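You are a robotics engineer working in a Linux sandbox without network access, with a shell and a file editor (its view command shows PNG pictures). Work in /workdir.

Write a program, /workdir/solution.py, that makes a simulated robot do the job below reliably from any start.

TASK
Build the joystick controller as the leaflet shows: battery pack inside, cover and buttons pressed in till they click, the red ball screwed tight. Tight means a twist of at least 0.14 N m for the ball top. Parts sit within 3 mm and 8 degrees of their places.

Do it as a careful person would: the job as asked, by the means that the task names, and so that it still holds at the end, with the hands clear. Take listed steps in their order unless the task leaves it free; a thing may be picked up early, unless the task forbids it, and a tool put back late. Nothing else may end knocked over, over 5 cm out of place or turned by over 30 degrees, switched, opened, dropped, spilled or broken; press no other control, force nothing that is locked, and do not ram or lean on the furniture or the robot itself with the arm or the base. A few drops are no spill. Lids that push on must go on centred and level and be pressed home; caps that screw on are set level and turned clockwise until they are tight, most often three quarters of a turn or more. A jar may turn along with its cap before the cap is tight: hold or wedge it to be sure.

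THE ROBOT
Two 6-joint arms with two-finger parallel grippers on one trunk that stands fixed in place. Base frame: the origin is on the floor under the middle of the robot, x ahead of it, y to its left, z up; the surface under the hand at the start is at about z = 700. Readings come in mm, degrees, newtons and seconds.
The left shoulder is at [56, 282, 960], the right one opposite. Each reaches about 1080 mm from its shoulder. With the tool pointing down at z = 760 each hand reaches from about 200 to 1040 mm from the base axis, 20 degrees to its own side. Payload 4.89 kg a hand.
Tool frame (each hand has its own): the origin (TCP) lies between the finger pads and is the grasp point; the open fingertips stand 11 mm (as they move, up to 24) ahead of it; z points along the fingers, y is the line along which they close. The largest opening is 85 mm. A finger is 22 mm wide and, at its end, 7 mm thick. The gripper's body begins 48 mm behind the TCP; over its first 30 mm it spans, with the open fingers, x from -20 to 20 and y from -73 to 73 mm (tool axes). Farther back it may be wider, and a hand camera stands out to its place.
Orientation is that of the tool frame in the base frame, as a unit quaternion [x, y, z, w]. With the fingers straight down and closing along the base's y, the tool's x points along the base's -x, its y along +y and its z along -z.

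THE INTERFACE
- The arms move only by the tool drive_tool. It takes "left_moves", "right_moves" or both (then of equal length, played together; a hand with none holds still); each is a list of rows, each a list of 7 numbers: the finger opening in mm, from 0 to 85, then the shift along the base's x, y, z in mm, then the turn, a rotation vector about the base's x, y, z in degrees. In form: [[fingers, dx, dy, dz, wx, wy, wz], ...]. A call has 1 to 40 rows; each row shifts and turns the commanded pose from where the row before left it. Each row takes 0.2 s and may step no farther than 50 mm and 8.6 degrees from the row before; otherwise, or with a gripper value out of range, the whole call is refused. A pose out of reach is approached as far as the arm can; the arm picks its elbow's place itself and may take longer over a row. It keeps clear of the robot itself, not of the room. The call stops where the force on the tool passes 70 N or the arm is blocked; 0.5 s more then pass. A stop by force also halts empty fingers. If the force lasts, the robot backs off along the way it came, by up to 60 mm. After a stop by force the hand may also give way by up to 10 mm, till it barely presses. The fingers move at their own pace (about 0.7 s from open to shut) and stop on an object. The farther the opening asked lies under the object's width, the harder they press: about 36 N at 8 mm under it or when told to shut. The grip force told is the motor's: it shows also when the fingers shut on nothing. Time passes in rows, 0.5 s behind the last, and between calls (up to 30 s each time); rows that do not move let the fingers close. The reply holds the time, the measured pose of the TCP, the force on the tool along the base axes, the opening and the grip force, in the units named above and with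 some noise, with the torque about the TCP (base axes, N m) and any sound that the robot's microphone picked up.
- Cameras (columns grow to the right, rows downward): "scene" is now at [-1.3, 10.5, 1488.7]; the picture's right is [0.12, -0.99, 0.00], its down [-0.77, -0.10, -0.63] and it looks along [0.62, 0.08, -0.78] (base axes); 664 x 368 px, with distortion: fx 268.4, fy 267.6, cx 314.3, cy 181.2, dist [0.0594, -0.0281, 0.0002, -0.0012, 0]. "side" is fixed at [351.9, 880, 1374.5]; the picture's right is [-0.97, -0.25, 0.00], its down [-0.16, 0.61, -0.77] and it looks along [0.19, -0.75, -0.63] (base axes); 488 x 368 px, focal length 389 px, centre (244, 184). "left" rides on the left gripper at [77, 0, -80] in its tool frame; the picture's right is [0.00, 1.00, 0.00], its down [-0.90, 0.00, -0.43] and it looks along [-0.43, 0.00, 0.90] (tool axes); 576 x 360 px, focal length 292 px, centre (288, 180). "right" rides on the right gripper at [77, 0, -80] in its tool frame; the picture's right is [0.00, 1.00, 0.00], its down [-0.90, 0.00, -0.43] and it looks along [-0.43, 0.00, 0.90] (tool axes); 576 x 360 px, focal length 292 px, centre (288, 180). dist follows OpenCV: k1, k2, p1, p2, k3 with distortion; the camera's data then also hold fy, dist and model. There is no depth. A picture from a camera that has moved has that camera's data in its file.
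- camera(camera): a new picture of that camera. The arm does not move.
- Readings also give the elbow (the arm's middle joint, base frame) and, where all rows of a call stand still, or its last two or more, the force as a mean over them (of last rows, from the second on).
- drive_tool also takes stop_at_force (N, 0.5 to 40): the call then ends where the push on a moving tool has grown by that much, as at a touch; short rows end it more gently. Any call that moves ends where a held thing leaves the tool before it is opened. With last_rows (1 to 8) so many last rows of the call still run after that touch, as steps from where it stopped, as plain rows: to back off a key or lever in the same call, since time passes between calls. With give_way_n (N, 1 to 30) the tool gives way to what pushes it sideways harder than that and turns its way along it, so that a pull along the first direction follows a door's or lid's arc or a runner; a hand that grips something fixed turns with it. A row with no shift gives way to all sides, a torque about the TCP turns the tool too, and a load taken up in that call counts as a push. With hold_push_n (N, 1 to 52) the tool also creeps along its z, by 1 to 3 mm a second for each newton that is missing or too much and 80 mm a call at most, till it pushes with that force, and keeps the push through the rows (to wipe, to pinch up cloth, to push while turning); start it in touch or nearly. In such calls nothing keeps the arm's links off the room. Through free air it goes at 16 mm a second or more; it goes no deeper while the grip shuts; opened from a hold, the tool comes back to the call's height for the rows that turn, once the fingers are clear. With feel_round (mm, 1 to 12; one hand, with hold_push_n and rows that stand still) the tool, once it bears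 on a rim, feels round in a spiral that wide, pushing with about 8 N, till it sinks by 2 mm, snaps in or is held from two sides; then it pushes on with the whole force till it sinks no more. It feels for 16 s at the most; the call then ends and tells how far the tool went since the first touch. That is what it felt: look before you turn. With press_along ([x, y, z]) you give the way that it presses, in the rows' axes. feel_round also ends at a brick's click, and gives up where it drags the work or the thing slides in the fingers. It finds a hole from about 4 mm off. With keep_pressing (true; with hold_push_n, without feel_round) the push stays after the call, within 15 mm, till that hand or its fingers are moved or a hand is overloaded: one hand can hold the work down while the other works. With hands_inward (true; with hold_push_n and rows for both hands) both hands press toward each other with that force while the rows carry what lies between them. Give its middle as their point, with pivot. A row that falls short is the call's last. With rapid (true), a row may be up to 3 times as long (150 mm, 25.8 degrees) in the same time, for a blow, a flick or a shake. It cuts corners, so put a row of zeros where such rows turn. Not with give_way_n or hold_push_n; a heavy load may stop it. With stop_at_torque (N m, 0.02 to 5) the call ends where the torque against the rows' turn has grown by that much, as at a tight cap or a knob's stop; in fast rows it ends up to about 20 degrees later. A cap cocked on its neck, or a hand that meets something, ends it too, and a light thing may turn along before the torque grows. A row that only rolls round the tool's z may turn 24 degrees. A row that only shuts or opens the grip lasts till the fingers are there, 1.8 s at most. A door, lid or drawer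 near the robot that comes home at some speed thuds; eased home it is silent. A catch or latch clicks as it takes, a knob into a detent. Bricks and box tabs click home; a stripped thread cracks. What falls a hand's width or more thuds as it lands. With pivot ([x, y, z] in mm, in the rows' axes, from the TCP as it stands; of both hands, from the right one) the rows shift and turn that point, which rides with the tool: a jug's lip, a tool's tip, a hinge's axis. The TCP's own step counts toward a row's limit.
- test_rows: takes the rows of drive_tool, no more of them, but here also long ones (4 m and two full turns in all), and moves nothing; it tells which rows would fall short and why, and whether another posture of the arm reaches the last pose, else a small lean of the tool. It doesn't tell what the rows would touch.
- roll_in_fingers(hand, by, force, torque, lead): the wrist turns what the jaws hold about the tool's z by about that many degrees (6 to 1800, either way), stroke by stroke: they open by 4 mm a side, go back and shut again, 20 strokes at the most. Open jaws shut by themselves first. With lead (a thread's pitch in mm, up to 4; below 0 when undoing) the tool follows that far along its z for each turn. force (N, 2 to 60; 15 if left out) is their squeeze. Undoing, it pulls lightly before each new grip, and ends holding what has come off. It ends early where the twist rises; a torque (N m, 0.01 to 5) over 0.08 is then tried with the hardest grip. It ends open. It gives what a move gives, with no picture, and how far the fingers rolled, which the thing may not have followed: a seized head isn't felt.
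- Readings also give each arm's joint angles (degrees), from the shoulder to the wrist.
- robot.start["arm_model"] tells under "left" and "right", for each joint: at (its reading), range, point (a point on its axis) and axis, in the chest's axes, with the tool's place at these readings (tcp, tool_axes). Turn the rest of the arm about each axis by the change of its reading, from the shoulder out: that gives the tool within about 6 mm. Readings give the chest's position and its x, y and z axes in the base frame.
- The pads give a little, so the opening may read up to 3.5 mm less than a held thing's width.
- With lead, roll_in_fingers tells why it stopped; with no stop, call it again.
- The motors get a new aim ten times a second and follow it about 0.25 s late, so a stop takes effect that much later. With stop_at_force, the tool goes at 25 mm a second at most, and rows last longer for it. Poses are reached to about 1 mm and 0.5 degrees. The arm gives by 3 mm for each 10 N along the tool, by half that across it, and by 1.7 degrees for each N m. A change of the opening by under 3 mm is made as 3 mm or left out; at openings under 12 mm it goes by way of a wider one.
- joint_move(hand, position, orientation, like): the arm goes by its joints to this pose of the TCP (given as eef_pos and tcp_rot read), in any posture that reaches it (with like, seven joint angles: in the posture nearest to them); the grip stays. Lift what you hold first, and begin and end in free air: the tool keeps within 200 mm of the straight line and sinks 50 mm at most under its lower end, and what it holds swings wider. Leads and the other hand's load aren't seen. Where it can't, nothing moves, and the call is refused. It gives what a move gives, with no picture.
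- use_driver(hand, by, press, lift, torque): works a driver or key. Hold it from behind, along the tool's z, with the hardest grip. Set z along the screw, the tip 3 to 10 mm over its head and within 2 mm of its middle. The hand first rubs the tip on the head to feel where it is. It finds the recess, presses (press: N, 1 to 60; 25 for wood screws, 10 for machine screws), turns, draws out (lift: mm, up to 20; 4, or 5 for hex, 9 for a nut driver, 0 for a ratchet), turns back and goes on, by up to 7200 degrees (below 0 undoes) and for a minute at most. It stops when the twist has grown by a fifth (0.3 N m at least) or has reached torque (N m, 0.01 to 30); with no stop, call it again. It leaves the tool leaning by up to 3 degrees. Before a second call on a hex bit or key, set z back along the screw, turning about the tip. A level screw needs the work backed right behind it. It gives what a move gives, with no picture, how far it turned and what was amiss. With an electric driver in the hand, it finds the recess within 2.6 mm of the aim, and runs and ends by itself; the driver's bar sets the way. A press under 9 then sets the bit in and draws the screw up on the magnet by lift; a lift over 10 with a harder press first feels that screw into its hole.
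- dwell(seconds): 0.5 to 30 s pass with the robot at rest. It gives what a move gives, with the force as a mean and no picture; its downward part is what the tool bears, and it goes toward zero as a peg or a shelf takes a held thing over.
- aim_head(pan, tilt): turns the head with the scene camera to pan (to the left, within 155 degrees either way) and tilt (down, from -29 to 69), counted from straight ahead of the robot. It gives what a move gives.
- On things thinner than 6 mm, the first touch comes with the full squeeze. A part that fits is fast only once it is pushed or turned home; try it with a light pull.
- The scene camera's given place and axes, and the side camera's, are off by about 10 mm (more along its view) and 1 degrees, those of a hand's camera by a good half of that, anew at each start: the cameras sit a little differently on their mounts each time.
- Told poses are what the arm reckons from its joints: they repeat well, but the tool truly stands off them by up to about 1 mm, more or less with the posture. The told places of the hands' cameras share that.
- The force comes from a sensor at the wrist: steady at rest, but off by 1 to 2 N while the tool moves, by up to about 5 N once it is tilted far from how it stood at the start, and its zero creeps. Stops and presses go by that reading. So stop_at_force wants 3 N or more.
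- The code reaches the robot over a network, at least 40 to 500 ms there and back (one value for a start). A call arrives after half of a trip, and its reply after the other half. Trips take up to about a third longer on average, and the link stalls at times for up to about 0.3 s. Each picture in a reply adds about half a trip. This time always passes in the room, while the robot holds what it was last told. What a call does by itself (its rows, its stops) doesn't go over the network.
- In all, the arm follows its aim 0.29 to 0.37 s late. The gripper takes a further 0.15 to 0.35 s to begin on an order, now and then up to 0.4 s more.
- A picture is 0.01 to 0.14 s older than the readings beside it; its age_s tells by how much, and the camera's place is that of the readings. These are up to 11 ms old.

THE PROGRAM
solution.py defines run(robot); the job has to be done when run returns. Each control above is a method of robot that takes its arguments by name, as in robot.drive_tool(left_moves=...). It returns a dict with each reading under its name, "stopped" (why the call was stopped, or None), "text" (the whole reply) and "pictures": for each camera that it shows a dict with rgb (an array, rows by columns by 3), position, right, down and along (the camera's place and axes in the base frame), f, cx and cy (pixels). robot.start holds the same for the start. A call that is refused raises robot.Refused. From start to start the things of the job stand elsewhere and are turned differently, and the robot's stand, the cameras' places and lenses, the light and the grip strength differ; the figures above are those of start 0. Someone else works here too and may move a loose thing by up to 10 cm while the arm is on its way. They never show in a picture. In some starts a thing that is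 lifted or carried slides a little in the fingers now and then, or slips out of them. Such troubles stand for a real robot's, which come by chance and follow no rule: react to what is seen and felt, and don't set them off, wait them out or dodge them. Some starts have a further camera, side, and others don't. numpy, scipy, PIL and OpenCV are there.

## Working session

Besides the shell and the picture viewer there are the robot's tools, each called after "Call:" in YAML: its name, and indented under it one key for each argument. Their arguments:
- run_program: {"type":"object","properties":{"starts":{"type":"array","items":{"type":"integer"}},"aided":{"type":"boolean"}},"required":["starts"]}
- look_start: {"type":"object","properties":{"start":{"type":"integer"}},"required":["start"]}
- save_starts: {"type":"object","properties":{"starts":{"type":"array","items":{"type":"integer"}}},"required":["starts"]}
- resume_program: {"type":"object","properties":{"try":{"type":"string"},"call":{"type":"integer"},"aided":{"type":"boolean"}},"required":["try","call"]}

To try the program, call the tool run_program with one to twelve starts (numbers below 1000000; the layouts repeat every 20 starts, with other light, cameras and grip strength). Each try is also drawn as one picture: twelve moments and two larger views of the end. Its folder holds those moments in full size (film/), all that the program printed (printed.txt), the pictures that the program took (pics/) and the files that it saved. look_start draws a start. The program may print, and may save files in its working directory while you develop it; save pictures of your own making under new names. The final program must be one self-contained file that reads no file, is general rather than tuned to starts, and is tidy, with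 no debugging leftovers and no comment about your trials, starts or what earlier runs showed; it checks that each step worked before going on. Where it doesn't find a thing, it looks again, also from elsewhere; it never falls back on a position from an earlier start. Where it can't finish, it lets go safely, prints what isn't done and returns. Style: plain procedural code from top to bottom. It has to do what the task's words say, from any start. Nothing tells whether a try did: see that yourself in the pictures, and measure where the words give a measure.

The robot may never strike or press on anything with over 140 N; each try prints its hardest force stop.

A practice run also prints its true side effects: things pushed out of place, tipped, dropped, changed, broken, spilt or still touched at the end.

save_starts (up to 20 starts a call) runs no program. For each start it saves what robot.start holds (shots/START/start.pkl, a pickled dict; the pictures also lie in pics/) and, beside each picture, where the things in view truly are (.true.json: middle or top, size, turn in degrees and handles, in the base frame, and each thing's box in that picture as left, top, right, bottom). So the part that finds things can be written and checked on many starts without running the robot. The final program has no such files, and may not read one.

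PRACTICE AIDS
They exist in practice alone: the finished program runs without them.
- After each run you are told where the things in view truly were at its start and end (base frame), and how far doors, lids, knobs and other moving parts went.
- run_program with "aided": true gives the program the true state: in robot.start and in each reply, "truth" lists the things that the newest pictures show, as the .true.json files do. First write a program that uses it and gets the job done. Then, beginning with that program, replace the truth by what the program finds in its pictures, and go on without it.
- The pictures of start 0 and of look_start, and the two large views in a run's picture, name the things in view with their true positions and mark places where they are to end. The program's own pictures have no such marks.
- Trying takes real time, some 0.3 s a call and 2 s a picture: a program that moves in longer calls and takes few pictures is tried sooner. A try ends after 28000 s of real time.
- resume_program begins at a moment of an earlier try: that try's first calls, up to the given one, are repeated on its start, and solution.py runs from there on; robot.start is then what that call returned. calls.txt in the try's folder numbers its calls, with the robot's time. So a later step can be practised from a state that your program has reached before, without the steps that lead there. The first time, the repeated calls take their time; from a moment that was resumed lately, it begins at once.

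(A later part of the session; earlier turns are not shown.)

```bash
cd /workdir && cat -n src/3_*.py && cat -n src/4_*.py
```

```text
     1	
     2	
     3	# ---------------------------------------------------------------- seeing the case
     4	
     5	def panel_pattern(x, y):
     6	    """How bright and how purple the panel looks at these places of its own frame."""
     7	    panel = (np.abs(x) < CASE_HALF[0]) & (np.abs(y) < CASE_HALF[1])
     8	    gaps = (np.abs(x - WELL[0]) < WELL_HALF[0]) & (np.abs(y - WELL[1]) < WELL_HALF[1])
     9	    for hole_x, hole_y, radius in HOLES.values():
    10	        gaps |= np.hypot(x - hole_x, y - hole_y) < radius
    11	    return (panel & ~gaps).astype(np.float32), panel & gaps
    12	
    13	
    14	def purple_map(rgb):
    15	    """From 0 to 1: how much more blue than green a pixel holds, against the warm wood around."""
    16	    blue = np.log((rgb[..., 2] + 6) / (rgb[..., 1] + 6))
    17	    red = np.log((rgb[..., 0] + 6) / (rgb[..., 1] + 6))
    18	    wood = np.median(blue[red > np.median(red)])
    19	    return (np.clip((blue - min(wood, -0.3) - 0.3) / 0.2, 0, 1) * np.clip((rgb.max(-1) - 22) / 16, 0, 1)).astype(np.float32)
    20	
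    21	
    22	def rough_case(view, around, reach, panel_z):
    23	    """The case's pose from its purple panel, and how well the pattern fits (up to 1)."""
    24	    cell, half = 3.0, 60
    25	    steps = np.arange(-reach - half * cell, reach + half * cell + 1, cell)
    26	    x, y = np.meshgrid(around[0] + steps, around[1] + steps, indexing="ij")
    27	    pixels = project(view, np.stack([x, y, np.full_like(x, panel_z)], -1))
    28	    shown = in_picture(view, pixels)
    29	    if view["tool"] is not None:
    30	        shown &= sample(open_view_mask(view), pixels) > 0.5
    31	    seen = ((2 * sample(purple_map(view["rgb"]), pixels) - 1) * shown).astype(np.float32)
    32	    u, v = np.meshgrid(*[np.arange(-half, half + 1) * cell] * 2, indexing="ij")
    33	    best = (-1.0, None)
    34	    for yaw in np.arange(-180.0, 180.0, 4.0):
    35	        cos, sin = np.cos(np.radians(yaw)), np.sin(np.radians(yaw))
    36	        own_x, own_y = u * cos + v * sin, v * cos - u * sin
    37	        panel, gaps = panel_pattern(own_x, own_y)
    38	        border = (np.abs(own_x) < CASE_HALF[0] + 14) & (np.abs(own_y) < CASE_HALF[1] + 14) & (panel == 0)
    39	        pattern = (panel - 2.0 * border - 1.0 * gaps).astype(np.float32)
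    40	        scores = cv2.matchTemplate(seen, pattern / np.abs(pattern).sum(), cv2.TM_CCORR)
    41	        i, j = np.unravel_index(scores.argmax(), scores.shape)
    42	        if scores[i, j] > best[0]:
    43	            best = (float(scores[i, j]), pose([x[i + half, 0], y[0, j + half], panel_z], turn([0, 0, yaw])))
    44	    return best[1], best[0]
    45	
    46	
    47	def painted(view, frame, solids, margin=0.0):
    48	    """A mask of the pixels that these solids cover."""
    49	    mask = np.zeros(view["rgb"].shape[:2], np.uint8)
    50	    for solid in solids:
    51	        points = apply(frame, hull_points(solid, margin))
    52	        depths = (points - view["pose"][:3, 3]) @ view["pose"][:3, 2]
    53	        if depths.max() > 5:
    54	            points += np.maximum(5 - depths, 0)[:, None] * view["pose"][:3, 2]
    55	            corners = np.clip((project(view, points) - 0.5) * 8, -3e4, 3e4).astype(np.int32)
    56	            cv2.fillConvexPoly(mask, cv2.convexHull(corners), 1, shift=3)
    57	    return mask.astype(bool)
    58	
    59	
    60	def hull_points(solid, margin=0.0):
    61	    """Points whose convex hull is the solid."""
    62	    kind, middle, size = solid
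    63	    if kind == "box":
    64	        signs = np.array([[i, j, k] for i in (-1, 1) for j in (-1, 1) for k in (-1, 1)])
    65	        return middle + signs * np.add(size, margin)
    66	    if kind == "drum":
    67	        levels = [(z, size[0] + margin) for z in (-size[2] - margin, size[2] + margin)]
    68	    else:
    69	        radius = size[0] + margin
    70	        levels = [(z, np.sqrt(max(radius ** 2 - z ** 2, 1.0))) for z in np.linspace(-size[2], radius, 11)]
    71	    return np.vstack([circle(middle + z * UP, radius, radius / 3.5)[0] for z, radius in levels])
    72	
    73	
    74	def open_view_mask(view):
    75	    """1 where a hand camera sees past its own fingers, else 0."""
    76	    if "open" not in view:
    77	        view["open"] = 1 - painted(view, view["tool"], gripper_solids(view["opening"]), 1.5).astype(np.float32)
    78	    return view["open"]
    79	
    80	
    81	def case_lines(filled):
    82	    """The panel's edges and its dial, in its own frame; filled names the openings that are taken."""
    83	    edges = [rectangle((0, 0, 0), CASE_HALF, 5.0)]
    84	    edges += [circle(np.array([x, y, 0]), radius) for name, (x, y, radius) in HOLES.items() if name not in filled]
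    85	    if "cover" not in filled:
    86	        edges.append(rectangle(WELL + (0,), WELL_HALF))
    87	    return [(joined(edges), False), (circle(np.array(SHAFT + (0,)), DIAL_RADIUS), True)]
    88	
    89	
    90	def fit_case(views, case, doubt, reaches, filled=(), covers=(), mount=None, mount_doubt=None):
    91	    """Fits the case's place and turn to the pictures; with a mount, fits the camera's mount as well.
    92	
    93	    Returns the case's pose, the mount and the share of the panel's lines that lie on their edges."""
    94	    def posed(x):
    95	        if mount is not None:
    96	            for view in views:
    97	                view["pose"] = view["tool"] @ nudged(mount, x[4:])
    98	        return nudged(case, np.r_[x[:3], 0, 0, x[3]])
    99	
   100	    def misfit(x):
   101	        frame = posed(x)
   102	        return np.concatenate([((project(view, apply(frame, points)) - found) * across).sum(-1) * weight
   103	                               for view, points, found, across, weight in finds])
   104	
   105	    x = np.zeros(4 if mount is None else 10)
   106	    for reach in reaches:
   107	        frame, finds = posed(x), []
   108	        shaft = [(frame, CASE_SOLIDS[1:])]
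   109	        for view in views:
   110	            for (points, ways), ridge in case_lines(filled):
   111	                seen = in_sight(view, apply(frame, points), list(covers) + shaft)
   112	                if seen.any():
   113	                    placed = apply(frame, points[seen]), ways[seen] @ frame[:3, :3].T
   114	                    finds.append((view, points[seen]) + seek_edges(view, *placed, reach, ridge))
   115	        if not finds:
   116	            return case, mount, 0.0
   117	        x = solve(misfit, doubt if mount is None else np.r_[doubt, mount_doubt], x, 0.25 * reach)
   118	    weights = np.concatenate([find[4] for find in finds])
   119	    share = np.sum((np.abs(misfit(x)) < 0.8 * weights) & (weights > 0.1)) / max(len(weights), 60)
   120	    return posed(x), None if mount is None else nudged(mount, x[4:]), share
   121	
   122	
   123	def table_colour(views, case):
   124	    """The logarithm of the colour that a camera gives the table in front of the case."""
   125	    x, y = np.meshgrid(np.arange(-160.0, -110.0, 4.0), np.arange(-130.0, 130.0, 4.0))
   126	    points = apply(case, np.stack([x.ravel(), y.ravel(), np.full(x.size, -CASE_HEIGHT)], -1))
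   127	    colours = []
   128	    for view in views:
   129	        pixels = project(view, points)
   130	        colours.append(sample(view["rgb"], pixels[None])[0][in_sight(view, points)])
   131	    return np.log(np.median(np.vstack(colours), axis=0) + 4)
     1	
     2	
     3	# ---------------------------------------------------------------- seeing the parts
     4	
     5	def solid_lines(solid, eye, spacing):
     6	    """The edges of a solid and its outline as seen from eye, all in the solid's frame."""
     7	    kind, middle, size = solid
     8	    middle = np.array(middle, float)
     9	    if kind == "box":
    10	        lines = [rectangle(middle + side * size[2] * UP, size, spacing) for side in (-1, 1)]
    11	        for i in (-1, 1):
    12	            for j in (-1, 1):
    13	                corner = middle + [i * size[0], j * size[1], 0]
    14	                lines.append(segment(corner - size[2] * UP, corner + size[2] * UP, spacing))
    15	        return joined(lines)
    16	    if kind == "drum":
    17	        lines = [circle(middle + side * size[2] * UP, radius, spacing) for side in (-1, 1) for radius in size[:2] if radius]
    18	        distance = np.hypot(*(eye - middle)[:2])
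    19	        if distance > size[0] + 1 and size[2] > 2.5:
    20	            for side in (-1, 1):
    21	                angle = np.radians(heading(eye - middle)) + side * np.arccos(size[0] / distance)
    22	                edge = middle + size[0] * np.array([np.cos(angle), np.sin(angle), 0])
    23	                lines.append(segment(edge - size[2] * UP, edge + size[2] * UP, spacing))
    24	        return joined(lines)
    25	    sine = size[0] / np.linalg.norm(eye - middle)
    26	    axes = Rotation.align_vectors([unit(eye - middle)], [UP])[0].as_matrix()
    27	    points, ways = circle(size[0] * sine * UP, size[0] * np.sqrt(1 - sine ** 2), spacing)
    28	    points, ways = points @ axes.T, ways @ axes.T
    29	    keep = points[:, 2] > -size[2]
    30	    return middle + points[keep], ways[keep]
    31	
    32	
    33	def part_lines(view, solids, frame, covers=(), spacing=1.5):
    34	    """The points of a part's edges that show in the view, and the directions along them, in its frame."""
    35	    eye = apply(inverse(frame), view["pose"][:3, 3])
    36	    points, ways = joined([solid_lines(solid, eye, spacing) for solid in solids])
    37	    placed = apply(frame, points)
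    38	    seen = in_sight(view, placed, covers) & ~hidden_by(view, placed, frame, solids, -0.25)
    39	    return points[seen], ways[seen]
    40	
    41	
    42	def fit_part(views, solids, frame, doubt, reaches, covers=()):
    43	    """Fits a part's pose to its edges. Returns the pose and the share of its lines that lie on edges."""
    44	    def misfit(x):
    45	        posed = nudged(frame, x)
    46	        return np.concatenate([((project(view, apply(posed, points)) - found) * across).sum(-1) * weight
    47	                               for view, points, found, across, weight in finds])
    48	
    49	    x = np.zeros(6)
    50	    for reach in reaches:
    51	        posed, finds = nudged(frame, x), []
    52	        for view in views:
    53	            points, ways = part_lines(view, solids, posed, covers)
    54	            if len(points):
    55	                finds.append((view, points) + seek_edges(view, apply(posed, points), ways @ posed[:3, :3].T, reach))
    56	        if not finds:
    57	            return frame, 0.0
    58	        x = solve(misfit, doubt, x, 0.3 * reach)
    59	    weights = np.concatenate([find[4] for find in finds])
    60	    return nudged(frame, x), np.sum(weights * (np.abs(misfit(x)) < weights)) / max(len(weights), 30)
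    61	
    62	
    63	def shades(rgb, table):
    64	    """Hue, saturation and brightness of colours, balanced on the table's."""
    65	    logs = np.log(np.maximum(rgb, 0) + 4)
    66	    balanced = logs - table + TABLE_TINT
    67	    red, blue = balanced[..., 0] - balanced[..., 1], balanced[..., 2] - balanced[..., 1]
    68	    return np.degrees(np.arctan2(blue, red)), np.hypot(red, blue), logs.max(-1) - table[0]
    69	
    70	
    71	def likeness(name, hue, saturation, brightness, hue_ramp=12.0):
    72	    """From 0 to 1: how well these shades suit the part."""
    73	    hues, saturations, brightnesses = PARTS[name]["colour"]
    74	    misses = (np.abs(wrapped(hue - np.mean(hues))) - np.ptp(hues) / 2) / hue_ramp, \
    75	        np.maximum((saturations[0] - saturation) / (0.08 + 0.4 * saturations[0]), (saturation - saturations[1]) / 0.15), \
    76	        np.maximum(brightnesses[0] - brightness, brightness - brightnesses[1]) / 0.5
    77	    return np.prod([np.clip(1 - miss, 0, 1) for miss in misses], axis=0).astype(np.float32)
    78	
    79	
    80	def hull(name):
    81	    return np.vstack([hull_points(solid) for solid in PARTS[name]["solids"]])
    82	
    83	
    84	def middle_of(name, frame):
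    85	    return apply(frame, hull(name)[:, 2].max() / 2 * UP)
    86	
    87	
    88	def lowest(name, frame):
    89	    return apply(frame, hull(name))[:, 2].min()
    90	
    91	
    92	def resting(name, place, floor, rest=0.0, yaw=0.0):
    93	    """The pose of a part that rests on the level floor with its middle over place."""
    94	    frame = pose((0, 0, 0), turn([0, 0, yaw]) @ turn([0, rest, 0]))
    95	    foot = np.r_[np.asarray(place[:2]) - middle_of(name, frame)[:2], floor - max(rest > 0, 0) * lowest(name, frame)]
    96	    return pose(foot, frame[:3, :3])
    97	
    98	
    99	def yaw_period(name, rest):
   100	    """The turn about the vertical after which the part looks the same in this rest (0: any turn)."""
   101	    return PARTS[name]["period"] if rest % 180 == 0 else 180 if rest == 90 else 360
   102	
   103	
   104	def upright(frame):
   105	    return frame[2, 2] > np.cos(np.radians(25))
   106	
   107	
   108	def nearest_rest(name, frame):
   109	    return min(PARTS[name]["rests"], key=lambda rest: abs(rest - np.degrees(np.arccos(np.clip(frame[2, 2], -1, 1)))))
   110	
   111	
   112	def over_case(case, point, margin=0.0):
   113	    return bool((np.abs(apply(inverse(case), point)[:2]) < np.add(CASE_HALF, margin)).all())
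   114	
   115	
   116	def in_the_open(case, point):
   117	    """Whether the point lies over the bare table in front of the case and the trays."""
   118	    return apply(inverse(case), point)[0] < -CASE_HALF[0] - 90
   119	
   120	
   121	def colour_fill(view, name, frame, covers=()):
   122	    """From 0 to 1: how well the colour within the part's outline at this pose suits it."""
   123	    whole = painted(view, frame, PARTS[name]["solids"], -0.5)
   124	    inner = whole & (open_view_mask(view) > 0)
   125	    for cover in covers:
   126	        inner &= ~painted(view, *cover)
   127	    shown = in_picture(view, project(view, apply(frame, hull(name)))).mean()
   128	    if shown * inner.sum() < (0.2 if covers else 0.55) * max(whole.sum(), 60):
   129	        return 0.0
   130	    colours = view["rgb"][inner]
   131	    suits = likeness(name, *shades(colours, view["table"]))
   132	    best = colours[suits >= np.percentile(suits, 85 if name == "sleeve" else 55)]
   133	    return float(likeness(name, *shades(np.median(best, axis=0), view["table"]), hue_ramp=1.0))
   134	
   135	
   136	def colour_match(view, name, frame):
   137	    """From 0 to 1: how well the part's colour fills its outline at this pose and ends there."""
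   138	    solids, fill = PARTS[name]["solids"], colour_fill(view, name, frame)
   139	    around = painted(view, frame, solids, 6.0) & ~painted(view, frame, solids, 1.5) & (open_view_mask(view) > 0)
   140	    if not fill or not around.any():
   141	        return 0.0
   142	    colours = view["rgb"][around]
   143	    spill = likeness(name, *shades(colours, view["table"])) * (colours.min(-1) < 235)
   144	    return max(fill - spill.mean(), 0.0) / max(fill, 0.3)
   145	
   146	
   147	def best_shift(view, name, frame, suits, reach):
   148	    """The part's pose, slid along its floor to where edges and colour suit it best, and a score."""
   149	    solids = PARTS[name]["solids"]
   150	    points, ways = part_lines(view, solids, frame, spacing=4.0 if name != "sleeve" else 2.0)
   151	    if len(points) < 10:
   152	        return frame, 0.0
   153	    points, ways = apply(frame, points), ways @ frame[:3, :3].T
   154	    pixels = project(view, points)
   155	    along = unit(project(view, points + 0.2 * ways) - pixels)
   156	    steps = np.linspace(-reach, reach, 17)
   157	    shifts = np.stack(np.meshgrid(steps, steps), -1).reshape(-1, 1, 2)
   158	    across = np.stack([-along[:, 1], along[:, 0]], -1) * 1.2
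   159	    contrast = sample(view["rgb"], pixels + shifts + across) - sample(view["rgb"], pixels + shifts - across)
   160	    edges = np.clip(np.linalg.norm(contrast, axis=-1) / 30, 0, 1).mean(1)
   161	    inner = pixels.mean(0) + np.vstack([(pixels - pixels.mean(0)) * share for share in (0.45, 0.85)])
   162	    fill = sample(suits, inner + shifts).mean(1)
   163	    scores = edges * (0.25 + fill / (suits.max() + 0.01))
   164	    middle = middle_of(name, frame)
   165	    moved = on_plane(view, project(view, middle) + shifts[scores.argmax(), 0], middle[2])
   166	    return nudged(frame, np.r_[moved - middle, 0, 0, 0]), scores.max()
   167	
   168	
   169	def colour_seeds(view, name, suits, floor):
   170	    """The pixels around which patches of the part's colour and size stand out, and its size in pixels."""
   171	    size = np.ptp(hull(name), axis=0) * view["f"][0] / max(view["pose"][2, 3] - floor, 80.0)
   172	    kernel = np.ones((int(1.4 * np.median(size)) | 1,) * 2, np.uint8)
   173	    smooth = cv2.GaussianBlur(suits, (0, 0), 0.8)
   174	    ground = cv2.morphologyEx(smooth, cv2.MORPH_OPEN, kernel)
   175	    around = cv2.blur(suits, (3 * len(kernel),) * 2)
   176	    response = cv2.GaussianBlur(smooth - ground, (0, 0), size[:2].mean() / 4) / (1 + 8 * around)
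   177	    peaks = (response >= cv2.dilate(response, np.ones((int(0.7 * np.median(size)) | 1,) * 2))) & (response > 0.01)
   178	    return (np.argwhere(peaks)[np.argsort(-response[peaks])][:, ::-1] + 0.5)[:6], size
   179	
   180	
   181	def spot(view, name, case, taken=(), fallen=False):
   182	    """The likely poses of a part in one picture, as (quality, pose) pairs.
   183	
   184	    taken lists places that belong to other parts; with fallen, it may lie on its side as well."""
   185	    part, panel = PARTS[name], case[2, 3]
   186	    suits = likeness(name, *shades(view["rgb"], view["table"])) * open_view_mask(view)
   187	    seeds, size = colour_seeds(view, name, suits, panel - CASE_HEIGHT + 20)
   188	    half_height = hull(name)[:, 2].max() / 2
   189	    results = []
   190	    for seed in seeds:
   191	        floor = panel - CASE_HEIGHT
   192	        if over_case(case, on_plane(view, seed, panel + half_height), -5.0):
   193	            floor = panel
   194	        elif not in_the_open(case, on_plane(view, seed, floor + half_height)):
   195	            floor += TRAY_FLOOR
   196	        place = on_plane(view, seed, floor + half_height)
   197	        if np.linalg.norm(place - view["pose"][:3, 3]) > 520:
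   198	            continue
   199	        near = np.zeros_like(suits)
   200	        cv2.circle(near, tuple(int(c) for c in seed), int(size.max()), 1.0, -1)
   201	        for rest in part["rests"] if fallen else (0,):
   202	            period = yaw_period(name, rest)
   203	            guesses = [best_shift(view, name, resting(name, place, floor, rest, yaw), suits * near, 0.45 * size.max())
   204	                       for yaw in np.arange(0, max(period, 1), 15)]
   205	            frame = max(guesses, key=lambda guess: guess[1])[0]
   206	            doubt = (5, 5, 2.5, 0.01, 0.01, 8 if period else 0.01)
   207	            frame, share = fit_part([view], part["solids"], frame, doubt, (5, 4, 3, 2))
   208	            if share > 0.3 and all(np.linalg.norm((middle_of(name, frame) - other)[:2]) > 12 for other in taken):
   209	                match = colour_match(view, name, frame)
   210	                if match > 0.2:
   211	                    results.append((share / part["clear"] * (0.6 + 0.4 * match), frame))
   212	    return results
```

```bash
cd /workdir && cat -n src/5_*.py
```

```text
     1	
     2	
     3	# ---------------------------------------------------------------- moving and looking
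     4	# An arm is a dict: the robot, the hand's name, its last reply, what it was last told, what is known of its
     5	# camera, its load (the held part's name, width and pose in the tool frame) and the work, which both arms share.
     6	
     7	class GiveUp(Exception):
     8	    """The job can't go on."""
     9	
    10	
    11	def new_arm(robot, hand, work):
    12	    arm = {"robot": robot, "hand": hand, "work": work, "reply": robot.start, "snaps": 0, "load": None,
    13	           "mount": pose(CAMERA_AT, CAMERA_AXES), "table": None, "panel": TABLE_Z + CASE_HEIGHT}
    14	    arm["aim"], arm["opening"] = tool_pose(arm), min(reading(arm, "width"), 85.0)
    15	    return arm
    16	
    17	
    18	def reading(arm, name):
    19	    return arm["reply"][arm["hand"] + "_" + name]
    20	
    21	
    22	def tool_pose(arm):
    23	    return pose(reading(arm, "eef_pos"), Rotation.from_quat(reading(arm, "tcp_rot")).as_matrix())
    24	
    25	
    26	def command(arm, control, **arguments):
    27	    """Calls one of the robot's controls, keeps the reply and counts the snaps heard."""
    28	    arm["reply"] = getattr(arm["robot"], control)(**arguments)
    29	    arm["snaps"] += any("heard" in line and "snap" in line for line in arm["reply"]["text"].splitlines())
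    30	    return arm["reply"]
    31	
    32	
    33	def stopped_by(arm, words):
    34	    return words in (arm["reply"]["stopped"] or "")
    35	
    36	
    37	def lean_and_yaw(axes):
    38	    """The tool's lean from straight down, as a rotation vector, with its yaw as the third number."""
    39	    sideways = np.cross(-UP, axes[:, 2])
    40	    lean = unit(sideways) * np.degrees(np.arctan2(np.linalg.norm(sideways), -axes[2, 2]))
    41	    return lean + UP * heading(-(turn(-lean) @ axes)[:, 0])
    42	
    43	
    44	def move(arm, goal=None, opening=None, step=45.0, swing=8.0, hold=0, **options):
    45	    """Moves the tool straight to goal and holds still for some rows. Tells whether it got there."""
    46	    start = arm["aim"]
    47	    goal = start if goal is None else goal
    48	    arm["opening"] = float(np.clip(arm["opening"] if opening is None else opening, 0, 85))
    49	    first, last = lean_and_yaw(start[:3, :3]), lean_and_yaw(goal[:3, :3])
    50	    shift = goal[:3, 3] - start[:3, 3]
    51	    count = int(np.ceil(max(np.linalg.norm(shift) / step, (np.linalg.norm((last - first)[:2]) + abs(last - first)[2]) / swing, 1)))
    52	    way = [turn(angles * [1, 1, 0]) @ turn(angles * UP) for angles in np.linspace(first, last, count + 1)]
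    53	    rows = [[arm["opening"], *map(float, shift / count), *map(float, turn_vector(after @ before.T))]
    54	            for before, after in zip(way, way[1:])]
    55	    rows += [[arm["opening"]] + [0.0] * 6] * hold
    56	    for index in range(0, len(rows), 40):
    57	        if command(arm, "drive_tool", **{arm["hand"] + "_moves": rows[index:index + 40]}, **options)["stopped"]:
    58	            break
    59	    tool = tool_pose(arm)
    60	    there = np.linalg.norm(tool[:3, 3] - goal[:3, 3]) < 3 and np.linalg.norm(turn_vector(tool[:3, :3] @ goal[:3, :3].T)) < 2
    61	    there = bool(there and not arm["reply"]["stopped"] and "hold_push_n" not in options)
    62	    arm["aim"] = goal if there else tool
    63	    return there
    64	
    65	
    66	def raised(frame, height):
    67	    return pose(frame[:3, 3] + height * UP, frame[:3, :3])
    68	
    69	
    70	def at_height(frame, z):
    71	    return raised(frame, z - frame[2, 3])
    72	
    73	
    74	def rise(arm, height, **options):
    75	    """Goes straight up by this much, even if the last order lies deeper than the tool stands."""
    76	    goal = raised(pose(tool_pose(arm)[:3, 3], arm["aim"][:3, :3]), height)
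    77	    for _ in range(3):
    78	        if move(arm, goal, **options) or tool_pose(arm)[2, 3] > goal[2, 3] - 3:
    79	            return
    80	
    81	
    82	def settle(arm, goal, point=(0.0, 0.0, 0.0), **options):
    83	    """Goes to goal and trims until this point of the tool frame is in its place."""
    84	    if not move(arm, goal, hold=1, **options) and (arm["reply"]["stopped"] or not move(arm, goal, hold=1, **options)):
    85	        return False
    86	    for _ in range(4):
    87	        error = apply(goal, point) - apply(tool_pose(arm), point)
    88	        if np.linalg.norm(error[:2]) < 0.4:
    89	            break
    90	        if not move(arm, nudged(arm["aim"], np.r_[0.7 * error[:2], 0, 0, 0, 0]), hold=1):
    91	            return False
    92	    return True
    93	
    94	
    95	def travel(arm, goal, opening=None):
    96	    """Takes the empty hand to goal: up, across above everything on the case, and down."""
    97	    here = tool_pose(arm)
    98	    level = arm["panel"] + SHAFT_HEIGHT + 75
    99	    if here[2, 3] < level - 3 and np.linalg.norm((goal - here)[:2, 3]) > 5:
   100	        rise(arm, level - here[2, 3])
   101	    if goal[2, 3] < level - 3 and np.linalg.norm((goal - here)[:2, 3]) > 5:
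   102	        move(arm, at_height(goal, level), opening)
   103	    return move(arm, goal, opening, hold=1) or move(arm, goal, opening, hold=1)
   104	
   105	
   106	def reachable(arm, point):
   107	    return np.hypot(point[0] - ARM_BASE[0], point[1] - SIDE[arm["hand"]] * ARM_BASE[1]) < ARM_REACH
   108	
   109	
   110	def park(arm):
   111	    travel(arm, pose((480.0, SIDE[arm["hand"]] * 520.0, 1000.0), TOOL_DOWN), 85.0)
   112	
   113	
   114	def picture(arm):
   115	    """A view from the hand's camera, once the arm has come to rest."""
   116	    command(arm, "dwell", seconds=0.5)
   117	    taken = arm["robot"].camera(camera=arm["hand"])["pictures"][arm["hand"]]
   118	    view = make_view(taken, tool_pose(arm), reading(arm, "width"), arm["mount"])
   119	    view["table"] = arm["table"]
   120	    return view
   121	
   122	
   123	def look_at(arm, point, distance, yaw=0.0, pitch=0.0, above=25.0):
   124	    """A picture with the point this far from the camera and this far above the picture's middle."""
   125	    axes = tool_axes(yaw, pitch)
   126	    travel(arm, pose(point - axes @ (CAMERA_AT + CAMERA_AXES @ [0, -above, distance]), axes), 85.0)
   127	    return picture(arm)
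   128	
   129	
   130	def seat_pose(case, name, height=0.0):
   131	    return case @ pose(PARTS[name]["seat"] + height * UP)
   132	
   133	
   134	def built(work):
   135	    """What stands on the case, as (pose, solids) pairs."""
   136	    return [(seat_pose(work["case"], name), PARTS[name]["solids"]) for name in work["done"] if name != "battery"]
   137	
   138	
   139	def scan_for_case(arm):
   140	    """Where the head camera sees the case."""
   141	    best, best_score = None, 0.1
   142	    for pan, tilt in ((0, 52), (-25, 52), (25, 52), (0, 38), (0, 65)):
   143	        command(arm, "aim_head", pan=pan, tilt=tilt)
   144	        view = make_view(arm["robot"].camera(camera="scene")["pictures"]["scene"])
   145	        case, score = rough_case(view, on_plane(view, view["centre"], arm["panel"]), 350, arm["panel"])
   146	        if score > best_score:
   147	            best, best_score = case, score
   148	        if best_score > 0.22:
   149	            break
   150	    if best is None:
   151	        raise GiveUp("the case is not to be seen")
   152	    return best
   153	
   154	
   155	def calibrate(arm):
   156	    """Finds the case with the hand camera, and from five views of it how that camera sits on the hand."""
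   157	    work, side = arm["work"], SIDE[arm["hand"]]
   158	    for distance, reach in ((270, 70), (340, 160), (300, 120)):
   159	        arm["mount"] = pose(CAMERA_AT, CAMERA_AXES)
   160	        views = [look_at(arm, work["case"][:3, 3], distance)]
   161	        case, score = rough_case(views[0], work["case"][:2, 3], reach, arm["panel"])
   162	        if score < 0.3:
   163	            continue
   164	        work["case"] = case
   165	        seen = fit_case(views, case, (10, 10, 10, 3), (12, 8, 5, 3, 2), work["done"], built(work))[0]
   166	        case, mount = at_height(seen, arm["panel"]), raised(arm["mount"], seen[2, 3] - arm["panel"])
   167	        views += [look_at(arm, case[:3, 3], far, side * yaw, pitch)
   168	                  for yaw, pitch, far in ((50, 5, 250), (0, 22, 240), (-35, -12, 240), (-85, 5, 280))]
   169	        case, mount, share = fit_case(views, case, (10, 10, 5, 3), (14, 10, 7, 5, 3, 2, 1.5), work["done"], built(work),
   170	                                      mount, (8, 8, 10, 1, 1, 1))
   171	        if share > 0.7:
   172	            work["case"], arm["mount"], arm["panel"], arm["table"] = case, mount, case[2, 3], table_colour(views, case)
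   173	            return
   174	    raise GiveUp("the %s camera can't make out the case" % arm["hand"])
   175	
   176	
   177	def track_case(arm, view, covers=()):
   178	    """Follows small shifts of the case in this picture. Tells whether it is still about where it was."""
   179	    work, load = arm["work"], arm["load"]
   180	    covers = built(work) + list(covers) + ([(view["tool"] @ load["pose"], PARTS[load["name"]]["solids"])] if load else [])
   181	    for reaches in ((4, 3, 2, 1.5), (14, 10, 7, 4, 3, 2, 1.5)):
   182	        case, _, share = fit_case([view], work["case"], (3, 3, 0.5, 1), reaches, work["done"], covers)
   183	        if share > 0.65:
   184	            work["case"] = at_height(case, arm["panel"])
   185	            return True
   186	    return False
   187	
   188	
   189	def refind_case(arm):
   190	    """Looks for the case anew from high above; the hand keeps what it holds."""
   191	    work = arm["work"]
   192	    for offset in ((0, 0), (-70, 80), (-70, -80), (60, 0)):
   193	        rise(arm, max(arm["panel"] + 150 - tool_pose(arm)[2, 3], 0))
   194	        move(arm, pose(work["case"][:3, 3] + [offset[0] - 20, offset[1], 220], TOOL_DOWN), step=30, hold=1)
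   195	        view = picture(arm)
   196	        case, score = rough_case(view, work["case"][:2, 3], 130, arm["panel"])
   197	        if score > 0.25:
   198	            before, work["case"] = work["case"], case
   199	            if track_case(arm, view):
   200	                return
   201	            work["case"] = before
   202	    raise GiveUp("the case is no longer to be seen")
```

```bash
cd /workdir && cat -n src/6_*.py | sed -n 1,300p
```

```text
     1	
     2	
     3	# ---------------------------------------------------------------- finding a part
     4	
     5	def look_down(arm, place, height):
     6	    """A picture from nearly straight above this place of the table."""
     7	    travel(arm, pose((place[0] + 25.0, place[1], arm["panel"] - CASE_HEIGHT + height), TOOL_DOWN), 85.0)
     8	    return picture(arm)
     9	
    10	
    11	def within_reach(arm, point):
    12	    """Whether the hand gets to this point and stays clear of the leaflet behind the case."""
    13	    ahead, aside, _ = apply(inverse(arm["work"]["case"]), point)
    14	    return reachable(arm, point) and ahead < CASE_HALF[0] + (55 if abs(aside) < 2 * CASE_HALF[1] else 70)
    15	
    16	
    17	def failures(work, name, frame):
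    18	    """The poses about this place in which the part was thought to be and could not be taken."""
    19	    return [other for other in work["failed at"][name]
    20	            if np.linalg.norm((middle_of(name, frame) - middle_of(name, other))[:2]) < 10]
    21	
    22	
    23	def rated(work, name, quality, frame):
    24	    """The quality of a find, less for each time it has failed there and for lying down without a cause."""
    25	    doubt = sum(0.15 if other[:3, 2] @ frame[:3, 2] > 0.9 else 0.05 for other in failures(work, name, frame))
    26	    return quality - doubt - (0.0 if upright(frame) else 0.03 if work["mishap"] else 0.25)
    27	
    28	
    29	def survey(arm, view, wanted):
    30	    """Notes where this picture shows the hand's other loose parts. Returns the wanted one's quality and pose."""
    31	    work, result = arm["work"], (0.0, None)
    32	    seats = [seat_pose(work["case"], name)[:3, 3] for name in work["done"]]
    33	    unmoved = {name: middle_of(name, frame) for name, frame in work["parts"].items()
    34	               if name not in work["done"] and colour_match(view, name, frame) > 0.5}
    35	    for name in (name for name, part in PARTS.items() if name not in work["done"] and part["hand"] == arm["hand"]):
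    36	        known = work["parts"].get(name)
    37	        if name != wanted and known is not None:
    38	            if name in unmoved or not in_sight(view, middle_of(name, known)[None])[0]:
    39	                continue
    40	        taken = seats + [place for other, place in unmoved.items() if other != name]
    41	        finds = [(rated(work, name, quality, frame), frame)
    42	                 for quality, frame in spot(view, name, work["case"], taken, name == wanted)
    43	                 if quality > POSSIBLE and within_reach(arm, middle_of(name, frame))]
    44	        best = max(finds, key=lambda find: find[0], default=(0.0, None))
    45	        if name == wanted:
    46	            result = best
    47	        elif best[0] > SURE:
    48	            work["parts"][name] = best[1]
    49	    return result
    50	
    51	
    52	def find_part(arm, name):
    53	    """Looks for the part where it was last seen, then ever farther around. Returns its pose and a view from above."""
    54	    work, side = arm["work"], SIDE[arm["hand"]]
    55	    known = work["parts"].get(name)
    56	    last = apply(work["case"], (-40, side * 290, 0))[:2] if known is None else middle_of(name, known)[:2]
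    57	    grid = [np.array([x, side * y]) for x in (360.0, 560.0, 760.0) for y in (-250.0, -50.0, 200.0, 480.0)]
    58	    stations = [(last, 185.0)] * (known is not None) + [(last - [60, 0], 300.0)]
    59	    stations += [(last + [shift, 0], 185.0) for shift in (-80, 80)]
    60	    stations += [(place, 300.0) for place in sorted(grid, key=lambda place: np.linalg.norm(place + [40, 0] - last))]
    61	    best = (0.0, None, None)
    62	    for place, height in stations:
    63	        retries = 0 if best[1] is None else min(len(failures(work, name, best[1])), 3)
    64	        if best[0] + 0.15 * retries > (SURE if np.linalg.norm(place - last) < 250 else LIKELY):
    65	            break
    66	        if not reachable(arm, place + [25, 0]) or (height < 200 and not within_reach(arm, np.r_[place, TABLE_Z])):
    67	            continue
    68	        view = look_down(arm, place, height)
    69	        quality, frame = survey(arm, view, name)
    70	        if frame is not None and (height > 200 or np.linalg.norm(middle_of(name, frame)[:2] - place) > 45):
    71	            view = look_down(arm, middle_of(name, frame), 185.0 + 35 * over_case(work["case"], frame[:3, 3]))
    72	            quality, frame = survey(arm, view, name)
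    73	        if quality > best[0]:
    74	            best = (quality, frame, view)
    75	    if best[1] is None:
    76	        raise GiveUp("the %s is not to be found" % name)
    77	    work["parts"][name] = best[1]
    78	    return best[1:]
    79	
    80	
    81	# ---------------------------------------------------------------- taking and carrying a part
    82	
    83	def floor_under(arm, name, frame):
    84	    """The level that the part rests on, and the level that the fingertips must stay above."""
    85	    table, low = arm["panel"] - CASE_HEIGHT, lowest(name, frame)
    86	    if over_case(arm["work"]["case"], middle_of(name, frame)):
    87	        return arm["panel"], arm["panel"]
    88	    levels = table + np.array([0, TRAY_FLOOR] + [RAIL_TOP] * (name == "washer"))
    89	    level = levels[np.abs(levels - low).argmin()]
    90	    return level, min(level, table + TRAY_FLOOR)
    91	
    92	
    93	def grip_for(name, frame):
    94	    """The width between the fingers, the height gripped and how far past it the fingertips go."""
    95	    width, height, tips = PARTS[name]["grip"] if upright(frame) else PARTS[name].get("fallen_grip", PARTS[name]["grip"])
    96	    return width, height, height - tips if upright(frame) else 6.0
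    97	
    98	
    99	def grip_pose(name, frame, axes, floor):
   100	    """The tool's pose for a deep grip on the part with these axes, the fingertips above the floor."""
   101	    width, height, depth = grip_for(name, frame)
   102	    middle = apply(frame, height * UP)
   103	    corner = middle[2] + depth * axes[2, 2] - PAD_HALF_WIDTH * abs(axes[2, 0])
   104	    depth -= max(floor + 0.5 - corner, 0) / -axes[2, 2]
   105	    return pose(middle + (depth - fingertip(width)) * axes[:, 2], axes)
   106	
   107	
   108	def loose_parts(work, but):
   109	    return {name: frame for name, frame in work["parts"].items() if name != but and name not in work["done"]}
   110	
   111	
   112	def clearance(arm, name, tool, opening):
   113	    """About how far the open gripper at this pose stays from things, and the loose part that it meets, if any."""
   114	    work = arm["work"]
   115	    things = [(None, frame, solids) for frame, solids in built(work) + [(work["case"], CASE_SOLIDS)]]
   116	    things += [(other, frame, PARTS[other]["solids"]) for other, frame in loose_parts(work, name).items()]
   117	    fingers = gripper_solids(opening)
   118	    finger_points = apply(tool, joined([solid_lines(solid, UP, 4.0) for solid in fingers])[0])
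   119	    for margin in (0.0, 1.5, 3.0):
   120	        for other, frame, solids in things:
   121	            points = apply(frame, joined([solid_lines(solid, 300 * UP, 4.0) for solid in solids])[0])
   122	            high_points = points[points[:, 2] > finger_points[:, 2].min()]
   123	            low_fingers = finger_points[finger_points[:, 2] < points[:, 2].max() - 0.1]
   124	            if inside(fingers, apply(inverse(tool), high_points), margin).any() \
   125	                    or inside(solids, apply(inverse(frame), low_fingers), margin).any():
   126	                return margin - 1.5, other if margin == 0 else None
   127	    return 3.0, None
   128	
   129	
   130	def choose_grip(arm, name, frame):
   131	    """The tool's axes and the opening that keep clearest of the part's neighbours, and the one still in the way."""
   132	    work = arm["work"]
   133	    if yaw_period(name, nearest_rest(name, frame)):
   134	        yaws = [wrapped(heading(frame[:3, 1]) - 90, 180)]
   135	    else:
   136	        first = heading(work["case"][:3, 0]) - 90 * SIDE[arm["hand"]] * (name == "washer")
   137	        yaws = [wrapped(first + change, 181) for change in (0, 30, -30, 60, -60, 90)]
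   138	        yaws = np.roll(yaws, len(failures(work, name, frame)))
   139	    floor, best = floor_under(arm, name, frame)[1], None
   140	    for opening in grip_for(name, frame)[0] + np.array([14.0, 7.0]):
   141	        for axes in map(tool_axes, yaws):
   142	            room, neighbour = clearance(arm, name, grip_pose(name, frame, axes, floor), opening)
   143	            if best is None or room > best[0]:
   144	                best = (room, axes, opening, neighbour)
   145	    return best[1:]
   146	
   147	
   148	def refit(arm, views, name, frame):
   149	    """The part's pose from several views, put on its floor where it is near it, and the share of edges met."""
   150	    solids, rest = PARTS[name]["solids"], nearest_rest(name, frame)
   151	    turning = 3.0 if yaw_period(name, rest) else 0.01
   152	    covers = [(raised(arm["work"]["case"], -1.0), CASE_SOLIDS[:1])]
   153	    free, share = fit_part(views, solids, frame, (3, 3, 3, 2, 2, turning), (6, 4, 3, 2), covers)
   154	    flat = resting(name, middle_of(name, free), floor_under(arm, name, free)[0], rest, heading(free[:3, 1]) - 90)
   155	    flat, flat_share = fit_part(views, solids, flat, (3, 3, 0.01, 0.01, 0.01, turning), (3, 2, 1.5), covers)
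   156	    alike = abs((middle_of(name, flat) - middle_of(name, free))[2]) < 2.5 and flat[:3, 2] @ free[:3, 2] > 0.997
   157	    return (flat, max(flat_share, share)) if alike or flat_share > share - 0.1 else (free, share)
   158	
   159	
   160	def holding(arm):
   161	    load = arm["load"]
   162	    return bool(load) and not stopped_by(arm, "left the tool") and abs(reading(arm, "width") - load["width"]) < 3.5
   163	
   164	
   165	def centred(held, height):
   166	    """A part's pose in the tool frame once the fingers have pushed it to their middle and squared it."""
   167	    own_z = unit(held[:3, 2] * [1, 0, 1])
   168	    own_y = np.array([0.0, 1.0 if held[1, 1] > 0 else -1.0, 0.0])
   169	    axes = np.stack([np.cross(own_y, own_z), own_y, own_z], -1)
   170	    return pose(apply(held, height * UP) * [1, 0, 1] - height * own_z, axes)
   171	
   172	
   173	def mistaken(view, name, frame):
   174	    """Whether the colour at this pose suits another part of the same shape better."""
   175	    twins = [other for other, part in PARTS.items() if part["solids"] == PARTS[name]["solids"]]
   176	    return max(colour_fill(view, other, frame) for other in twins) > colour_fill(view, name, frame) + 0.4
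   177	
   178	
   179	def close_in(arm, name, frame, view, axes, opening):
   180	    """Brings the open fingers around the part, with a look from above it and one from there.
   181	
   182	    Returns its pose, or None if it isn't where it was seen or the fingers meet something."""
   183	    part = PARTS[name]
   184	    needed = 0.55 * part["clear"] * 0.6 ** min(len(failures(arm["work"], name, frame)), 2)
   185	    for stage in ("above", "around"):
   186	        grip = grip_pose(name, frame, axes, floor_under(arm, name, frame)[1])
   187	        tips = apply(grip, fingertip(opening) * UP)[2] - PAD_HALF_WIDTH * abs(axes[2, 0])
   188	        above = raised(grip, max(apply(frame, hull(name))[:, 2].max() + 10 - tips, 22.0))
   189	        if stage == "above":
   190	            there = travel(arm, raised(above, 25), opening) and move(arm, above, hold=1, stop_at_force=5)
   191	        else:
   192	            if np.linalg.norm((above - arm["aim"])[:2, 3]) > 1.5:
   193	                move(arm, at_height(above, arm["aim"][2, 3]))
   194	            there = move(arm, grip, step=3.0, hold=1, stop_at_force=5)
   195	            if not there and tool_pose(arm)[2, 3] < grip[2, 3] + 3:
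   196	                there = move(arm, raised(arm["aim"], 1.0), hold=1)
   197	        if not there:
   198	            arm["work"]["mishap"] = True
   199	            return None
   200	        before, view = view, picture(arm)
   201	        closer, share = refit(arm, [before, view], name, frame)
   202	        newest = fit_part([view], part["solids"], closer, (0.3,) * 6, (2,))[1]
   203	        if min(share, newest) < needed or np.linalg.norm((closer - frame)[:2, 3]) > 4 \
   204	                or (stage == "above" and mistaken(view, name, closer)):
   205	            return None
   206	        frame = arm["work"]["parts"][name] = closer
   207	    return frame
   208	
   209	
   210	def lift(arm):
   211	    """Lifts the gripped part clear of its place. Tells whether it is still held."""
   212	    name = arm["load"]["name"]
   213	    arm["work"]["handled"].add(name)
   214	    arm["work"]["failed at"][name] = []
   215	    top = raised(arm["aim"], max(arm["panel"] + 22 - lowest(name, load_pose(arm)), 35.0))
   216	    return shift_load(arm, raised(arm["aim"], 12), step=6.0) and shift_load(arm, top)
   217	
   218	
   219	def take(arm, name, frame, view, axes, opening):
   220	    """Grips the part and lifts it. Tells whether it is in the hand."""
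   221	    closer = close_in(arm, name, frame, view, axes, opening)
   222	    if closer is not None:
   223	        width, height, _ = grip_for(name, closer)
   224	        move(arm, opening=width - 10, hold=2)
   225	        arm["load"] = {"name": name, "width": width, "pose": centred(inverse(tool_pose(arm)) @ closer, height)}
   226	        if holding(arm):
   227	            return lift(arm)
   228	        arm["load"] = None
   229	        move(arm, opening=opening, hold=1)
   230	    arm["work"]["failed at"][name].append(frame)
   231	    rise(arm, 50)
   232	    return False
   233	
   234	
   235	def fish_out(arm, name, frame, axes):
   236	    """Grips a part as it comes, across the usual way and above a tray's rim, and lifts it.
   237	
   238	    Tells whether it is in the hand."""
   239	    if yaw_period(name, nearest_rest(name, frame)):
   240	        axes = tool_axes(wrapped(heading(frame[:3, 1]), 180))
   241	    opening = np.ptp(apply(frame, hull(name)) @ axes[:, 1]) + 17
   242	    tips = floor_under(arm, name, frame)[1] + 8
   243	    grip = pose(np.r_[middle_of(name, frame)[:2], tips + fingertip(opening)], axes)
   244	    if travel(arm, raised(grip, 50), opening) and colour_fill(picture(arm), name, frame) > 0.2:
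   245	        move(arm, grip, step=3.0, stop_at_force=5)
   246	        if tool_pose(arm)[2, 3] < grip[2, 3] + 8:
   247	            move(arm, raised(arm["aim"], 2.0), opening=0.0, hold=4)
   248	            if reading(arm, "width") > np.ptp(hull(name), axis=0).min() - 8:
   249	                arm["load"] = {"name": name, "width": reading(arm, "width"), "pose": inverse(tool_pose(arm)) @ frame}
   250	                return lift(arm)
   251	            move(arm, opening=opening, hold=1)
   252	    arm["work"]["failed at"][name].append(frame)
   253	    rise(arm, 50)
   254	    return False
   255	
   256	
   257	def load_pose(arm):
   258	    return tool_pose(arm) @ arm["load"]["pose"]
   259	
   260	
   261	def let_go(arm, room=6.0, hold=1):
   262	    """Opens the fingers by this much and notes where the part was."""
   263	    load = arm["load"]
   264	    arm["work"]["parts"][load["name"]], arm["load"] = load_pose(arm), None
   265	    move(arm, opening=load["width"] + room, hold=hold)
   266	
   267	
   268	def still_held(arm):
   269	    """Tells whether the part is in the fingers; if not, lets it come to rest and clears the place."""
   270	    if holding(arm):
   271	        return True
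   272	    arm["work"]["mishap"] = True
   273	    let_go(arm, hold=6)
   274	    rise(arm, 40, step=15.0)
   275	    return False
   276	
   277	
   278	def shift_load(arm, goal, step=25.0):
   279	    """Moves the tool with its load through free air. Tells whether the part is still held."""
   280	    move(arm, goal, step=step, hold=1)
   281	    if holding(arm) and arm["reply"]["stopped"]:
   282	        raise GiveUp("the way of the %s is blocked" % arm["load"]["name"])
   283	    return still_held(arm)
   284	
   285	
   286	def carry(arm, goal):
   287	    """Carries the held part, at the height it needs, to above this pose and down to it. Tells if it is still held."""
   288	    name, to_tool = arm["load"]["name"], inverse(arm["load"]["pose"])
   289	    here = load_pose(arm)
   290	    path = np.linspace(here[:2, 3], goal[:2, 3], 40)
   291	    near_shaft = np.linalg.norm(path - apply(arm["work"]["case"], SHAFT + (0,))[:2], axis=1).min() < 62
   292	    level = max(arm["panel"] + (SHAFT_HEIGHT + 14 if near_shaft else 22), lowest(name, goal))
   293	    way = [here, raised(here, max(level - lowest(name, here), 0)), raised(goal, level - lowest(name, goal)), goal]
   294	    for before, after in zip(way, way[1:]):
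   295	        change = np.abs(after - before)
   296	        if (change.max() > 2.0 or change[:3, :3].max() > 0.02) and not shift_load(arm, after @ to_tool):
   297	            return False
   298	    return True
   299	
   300	
```

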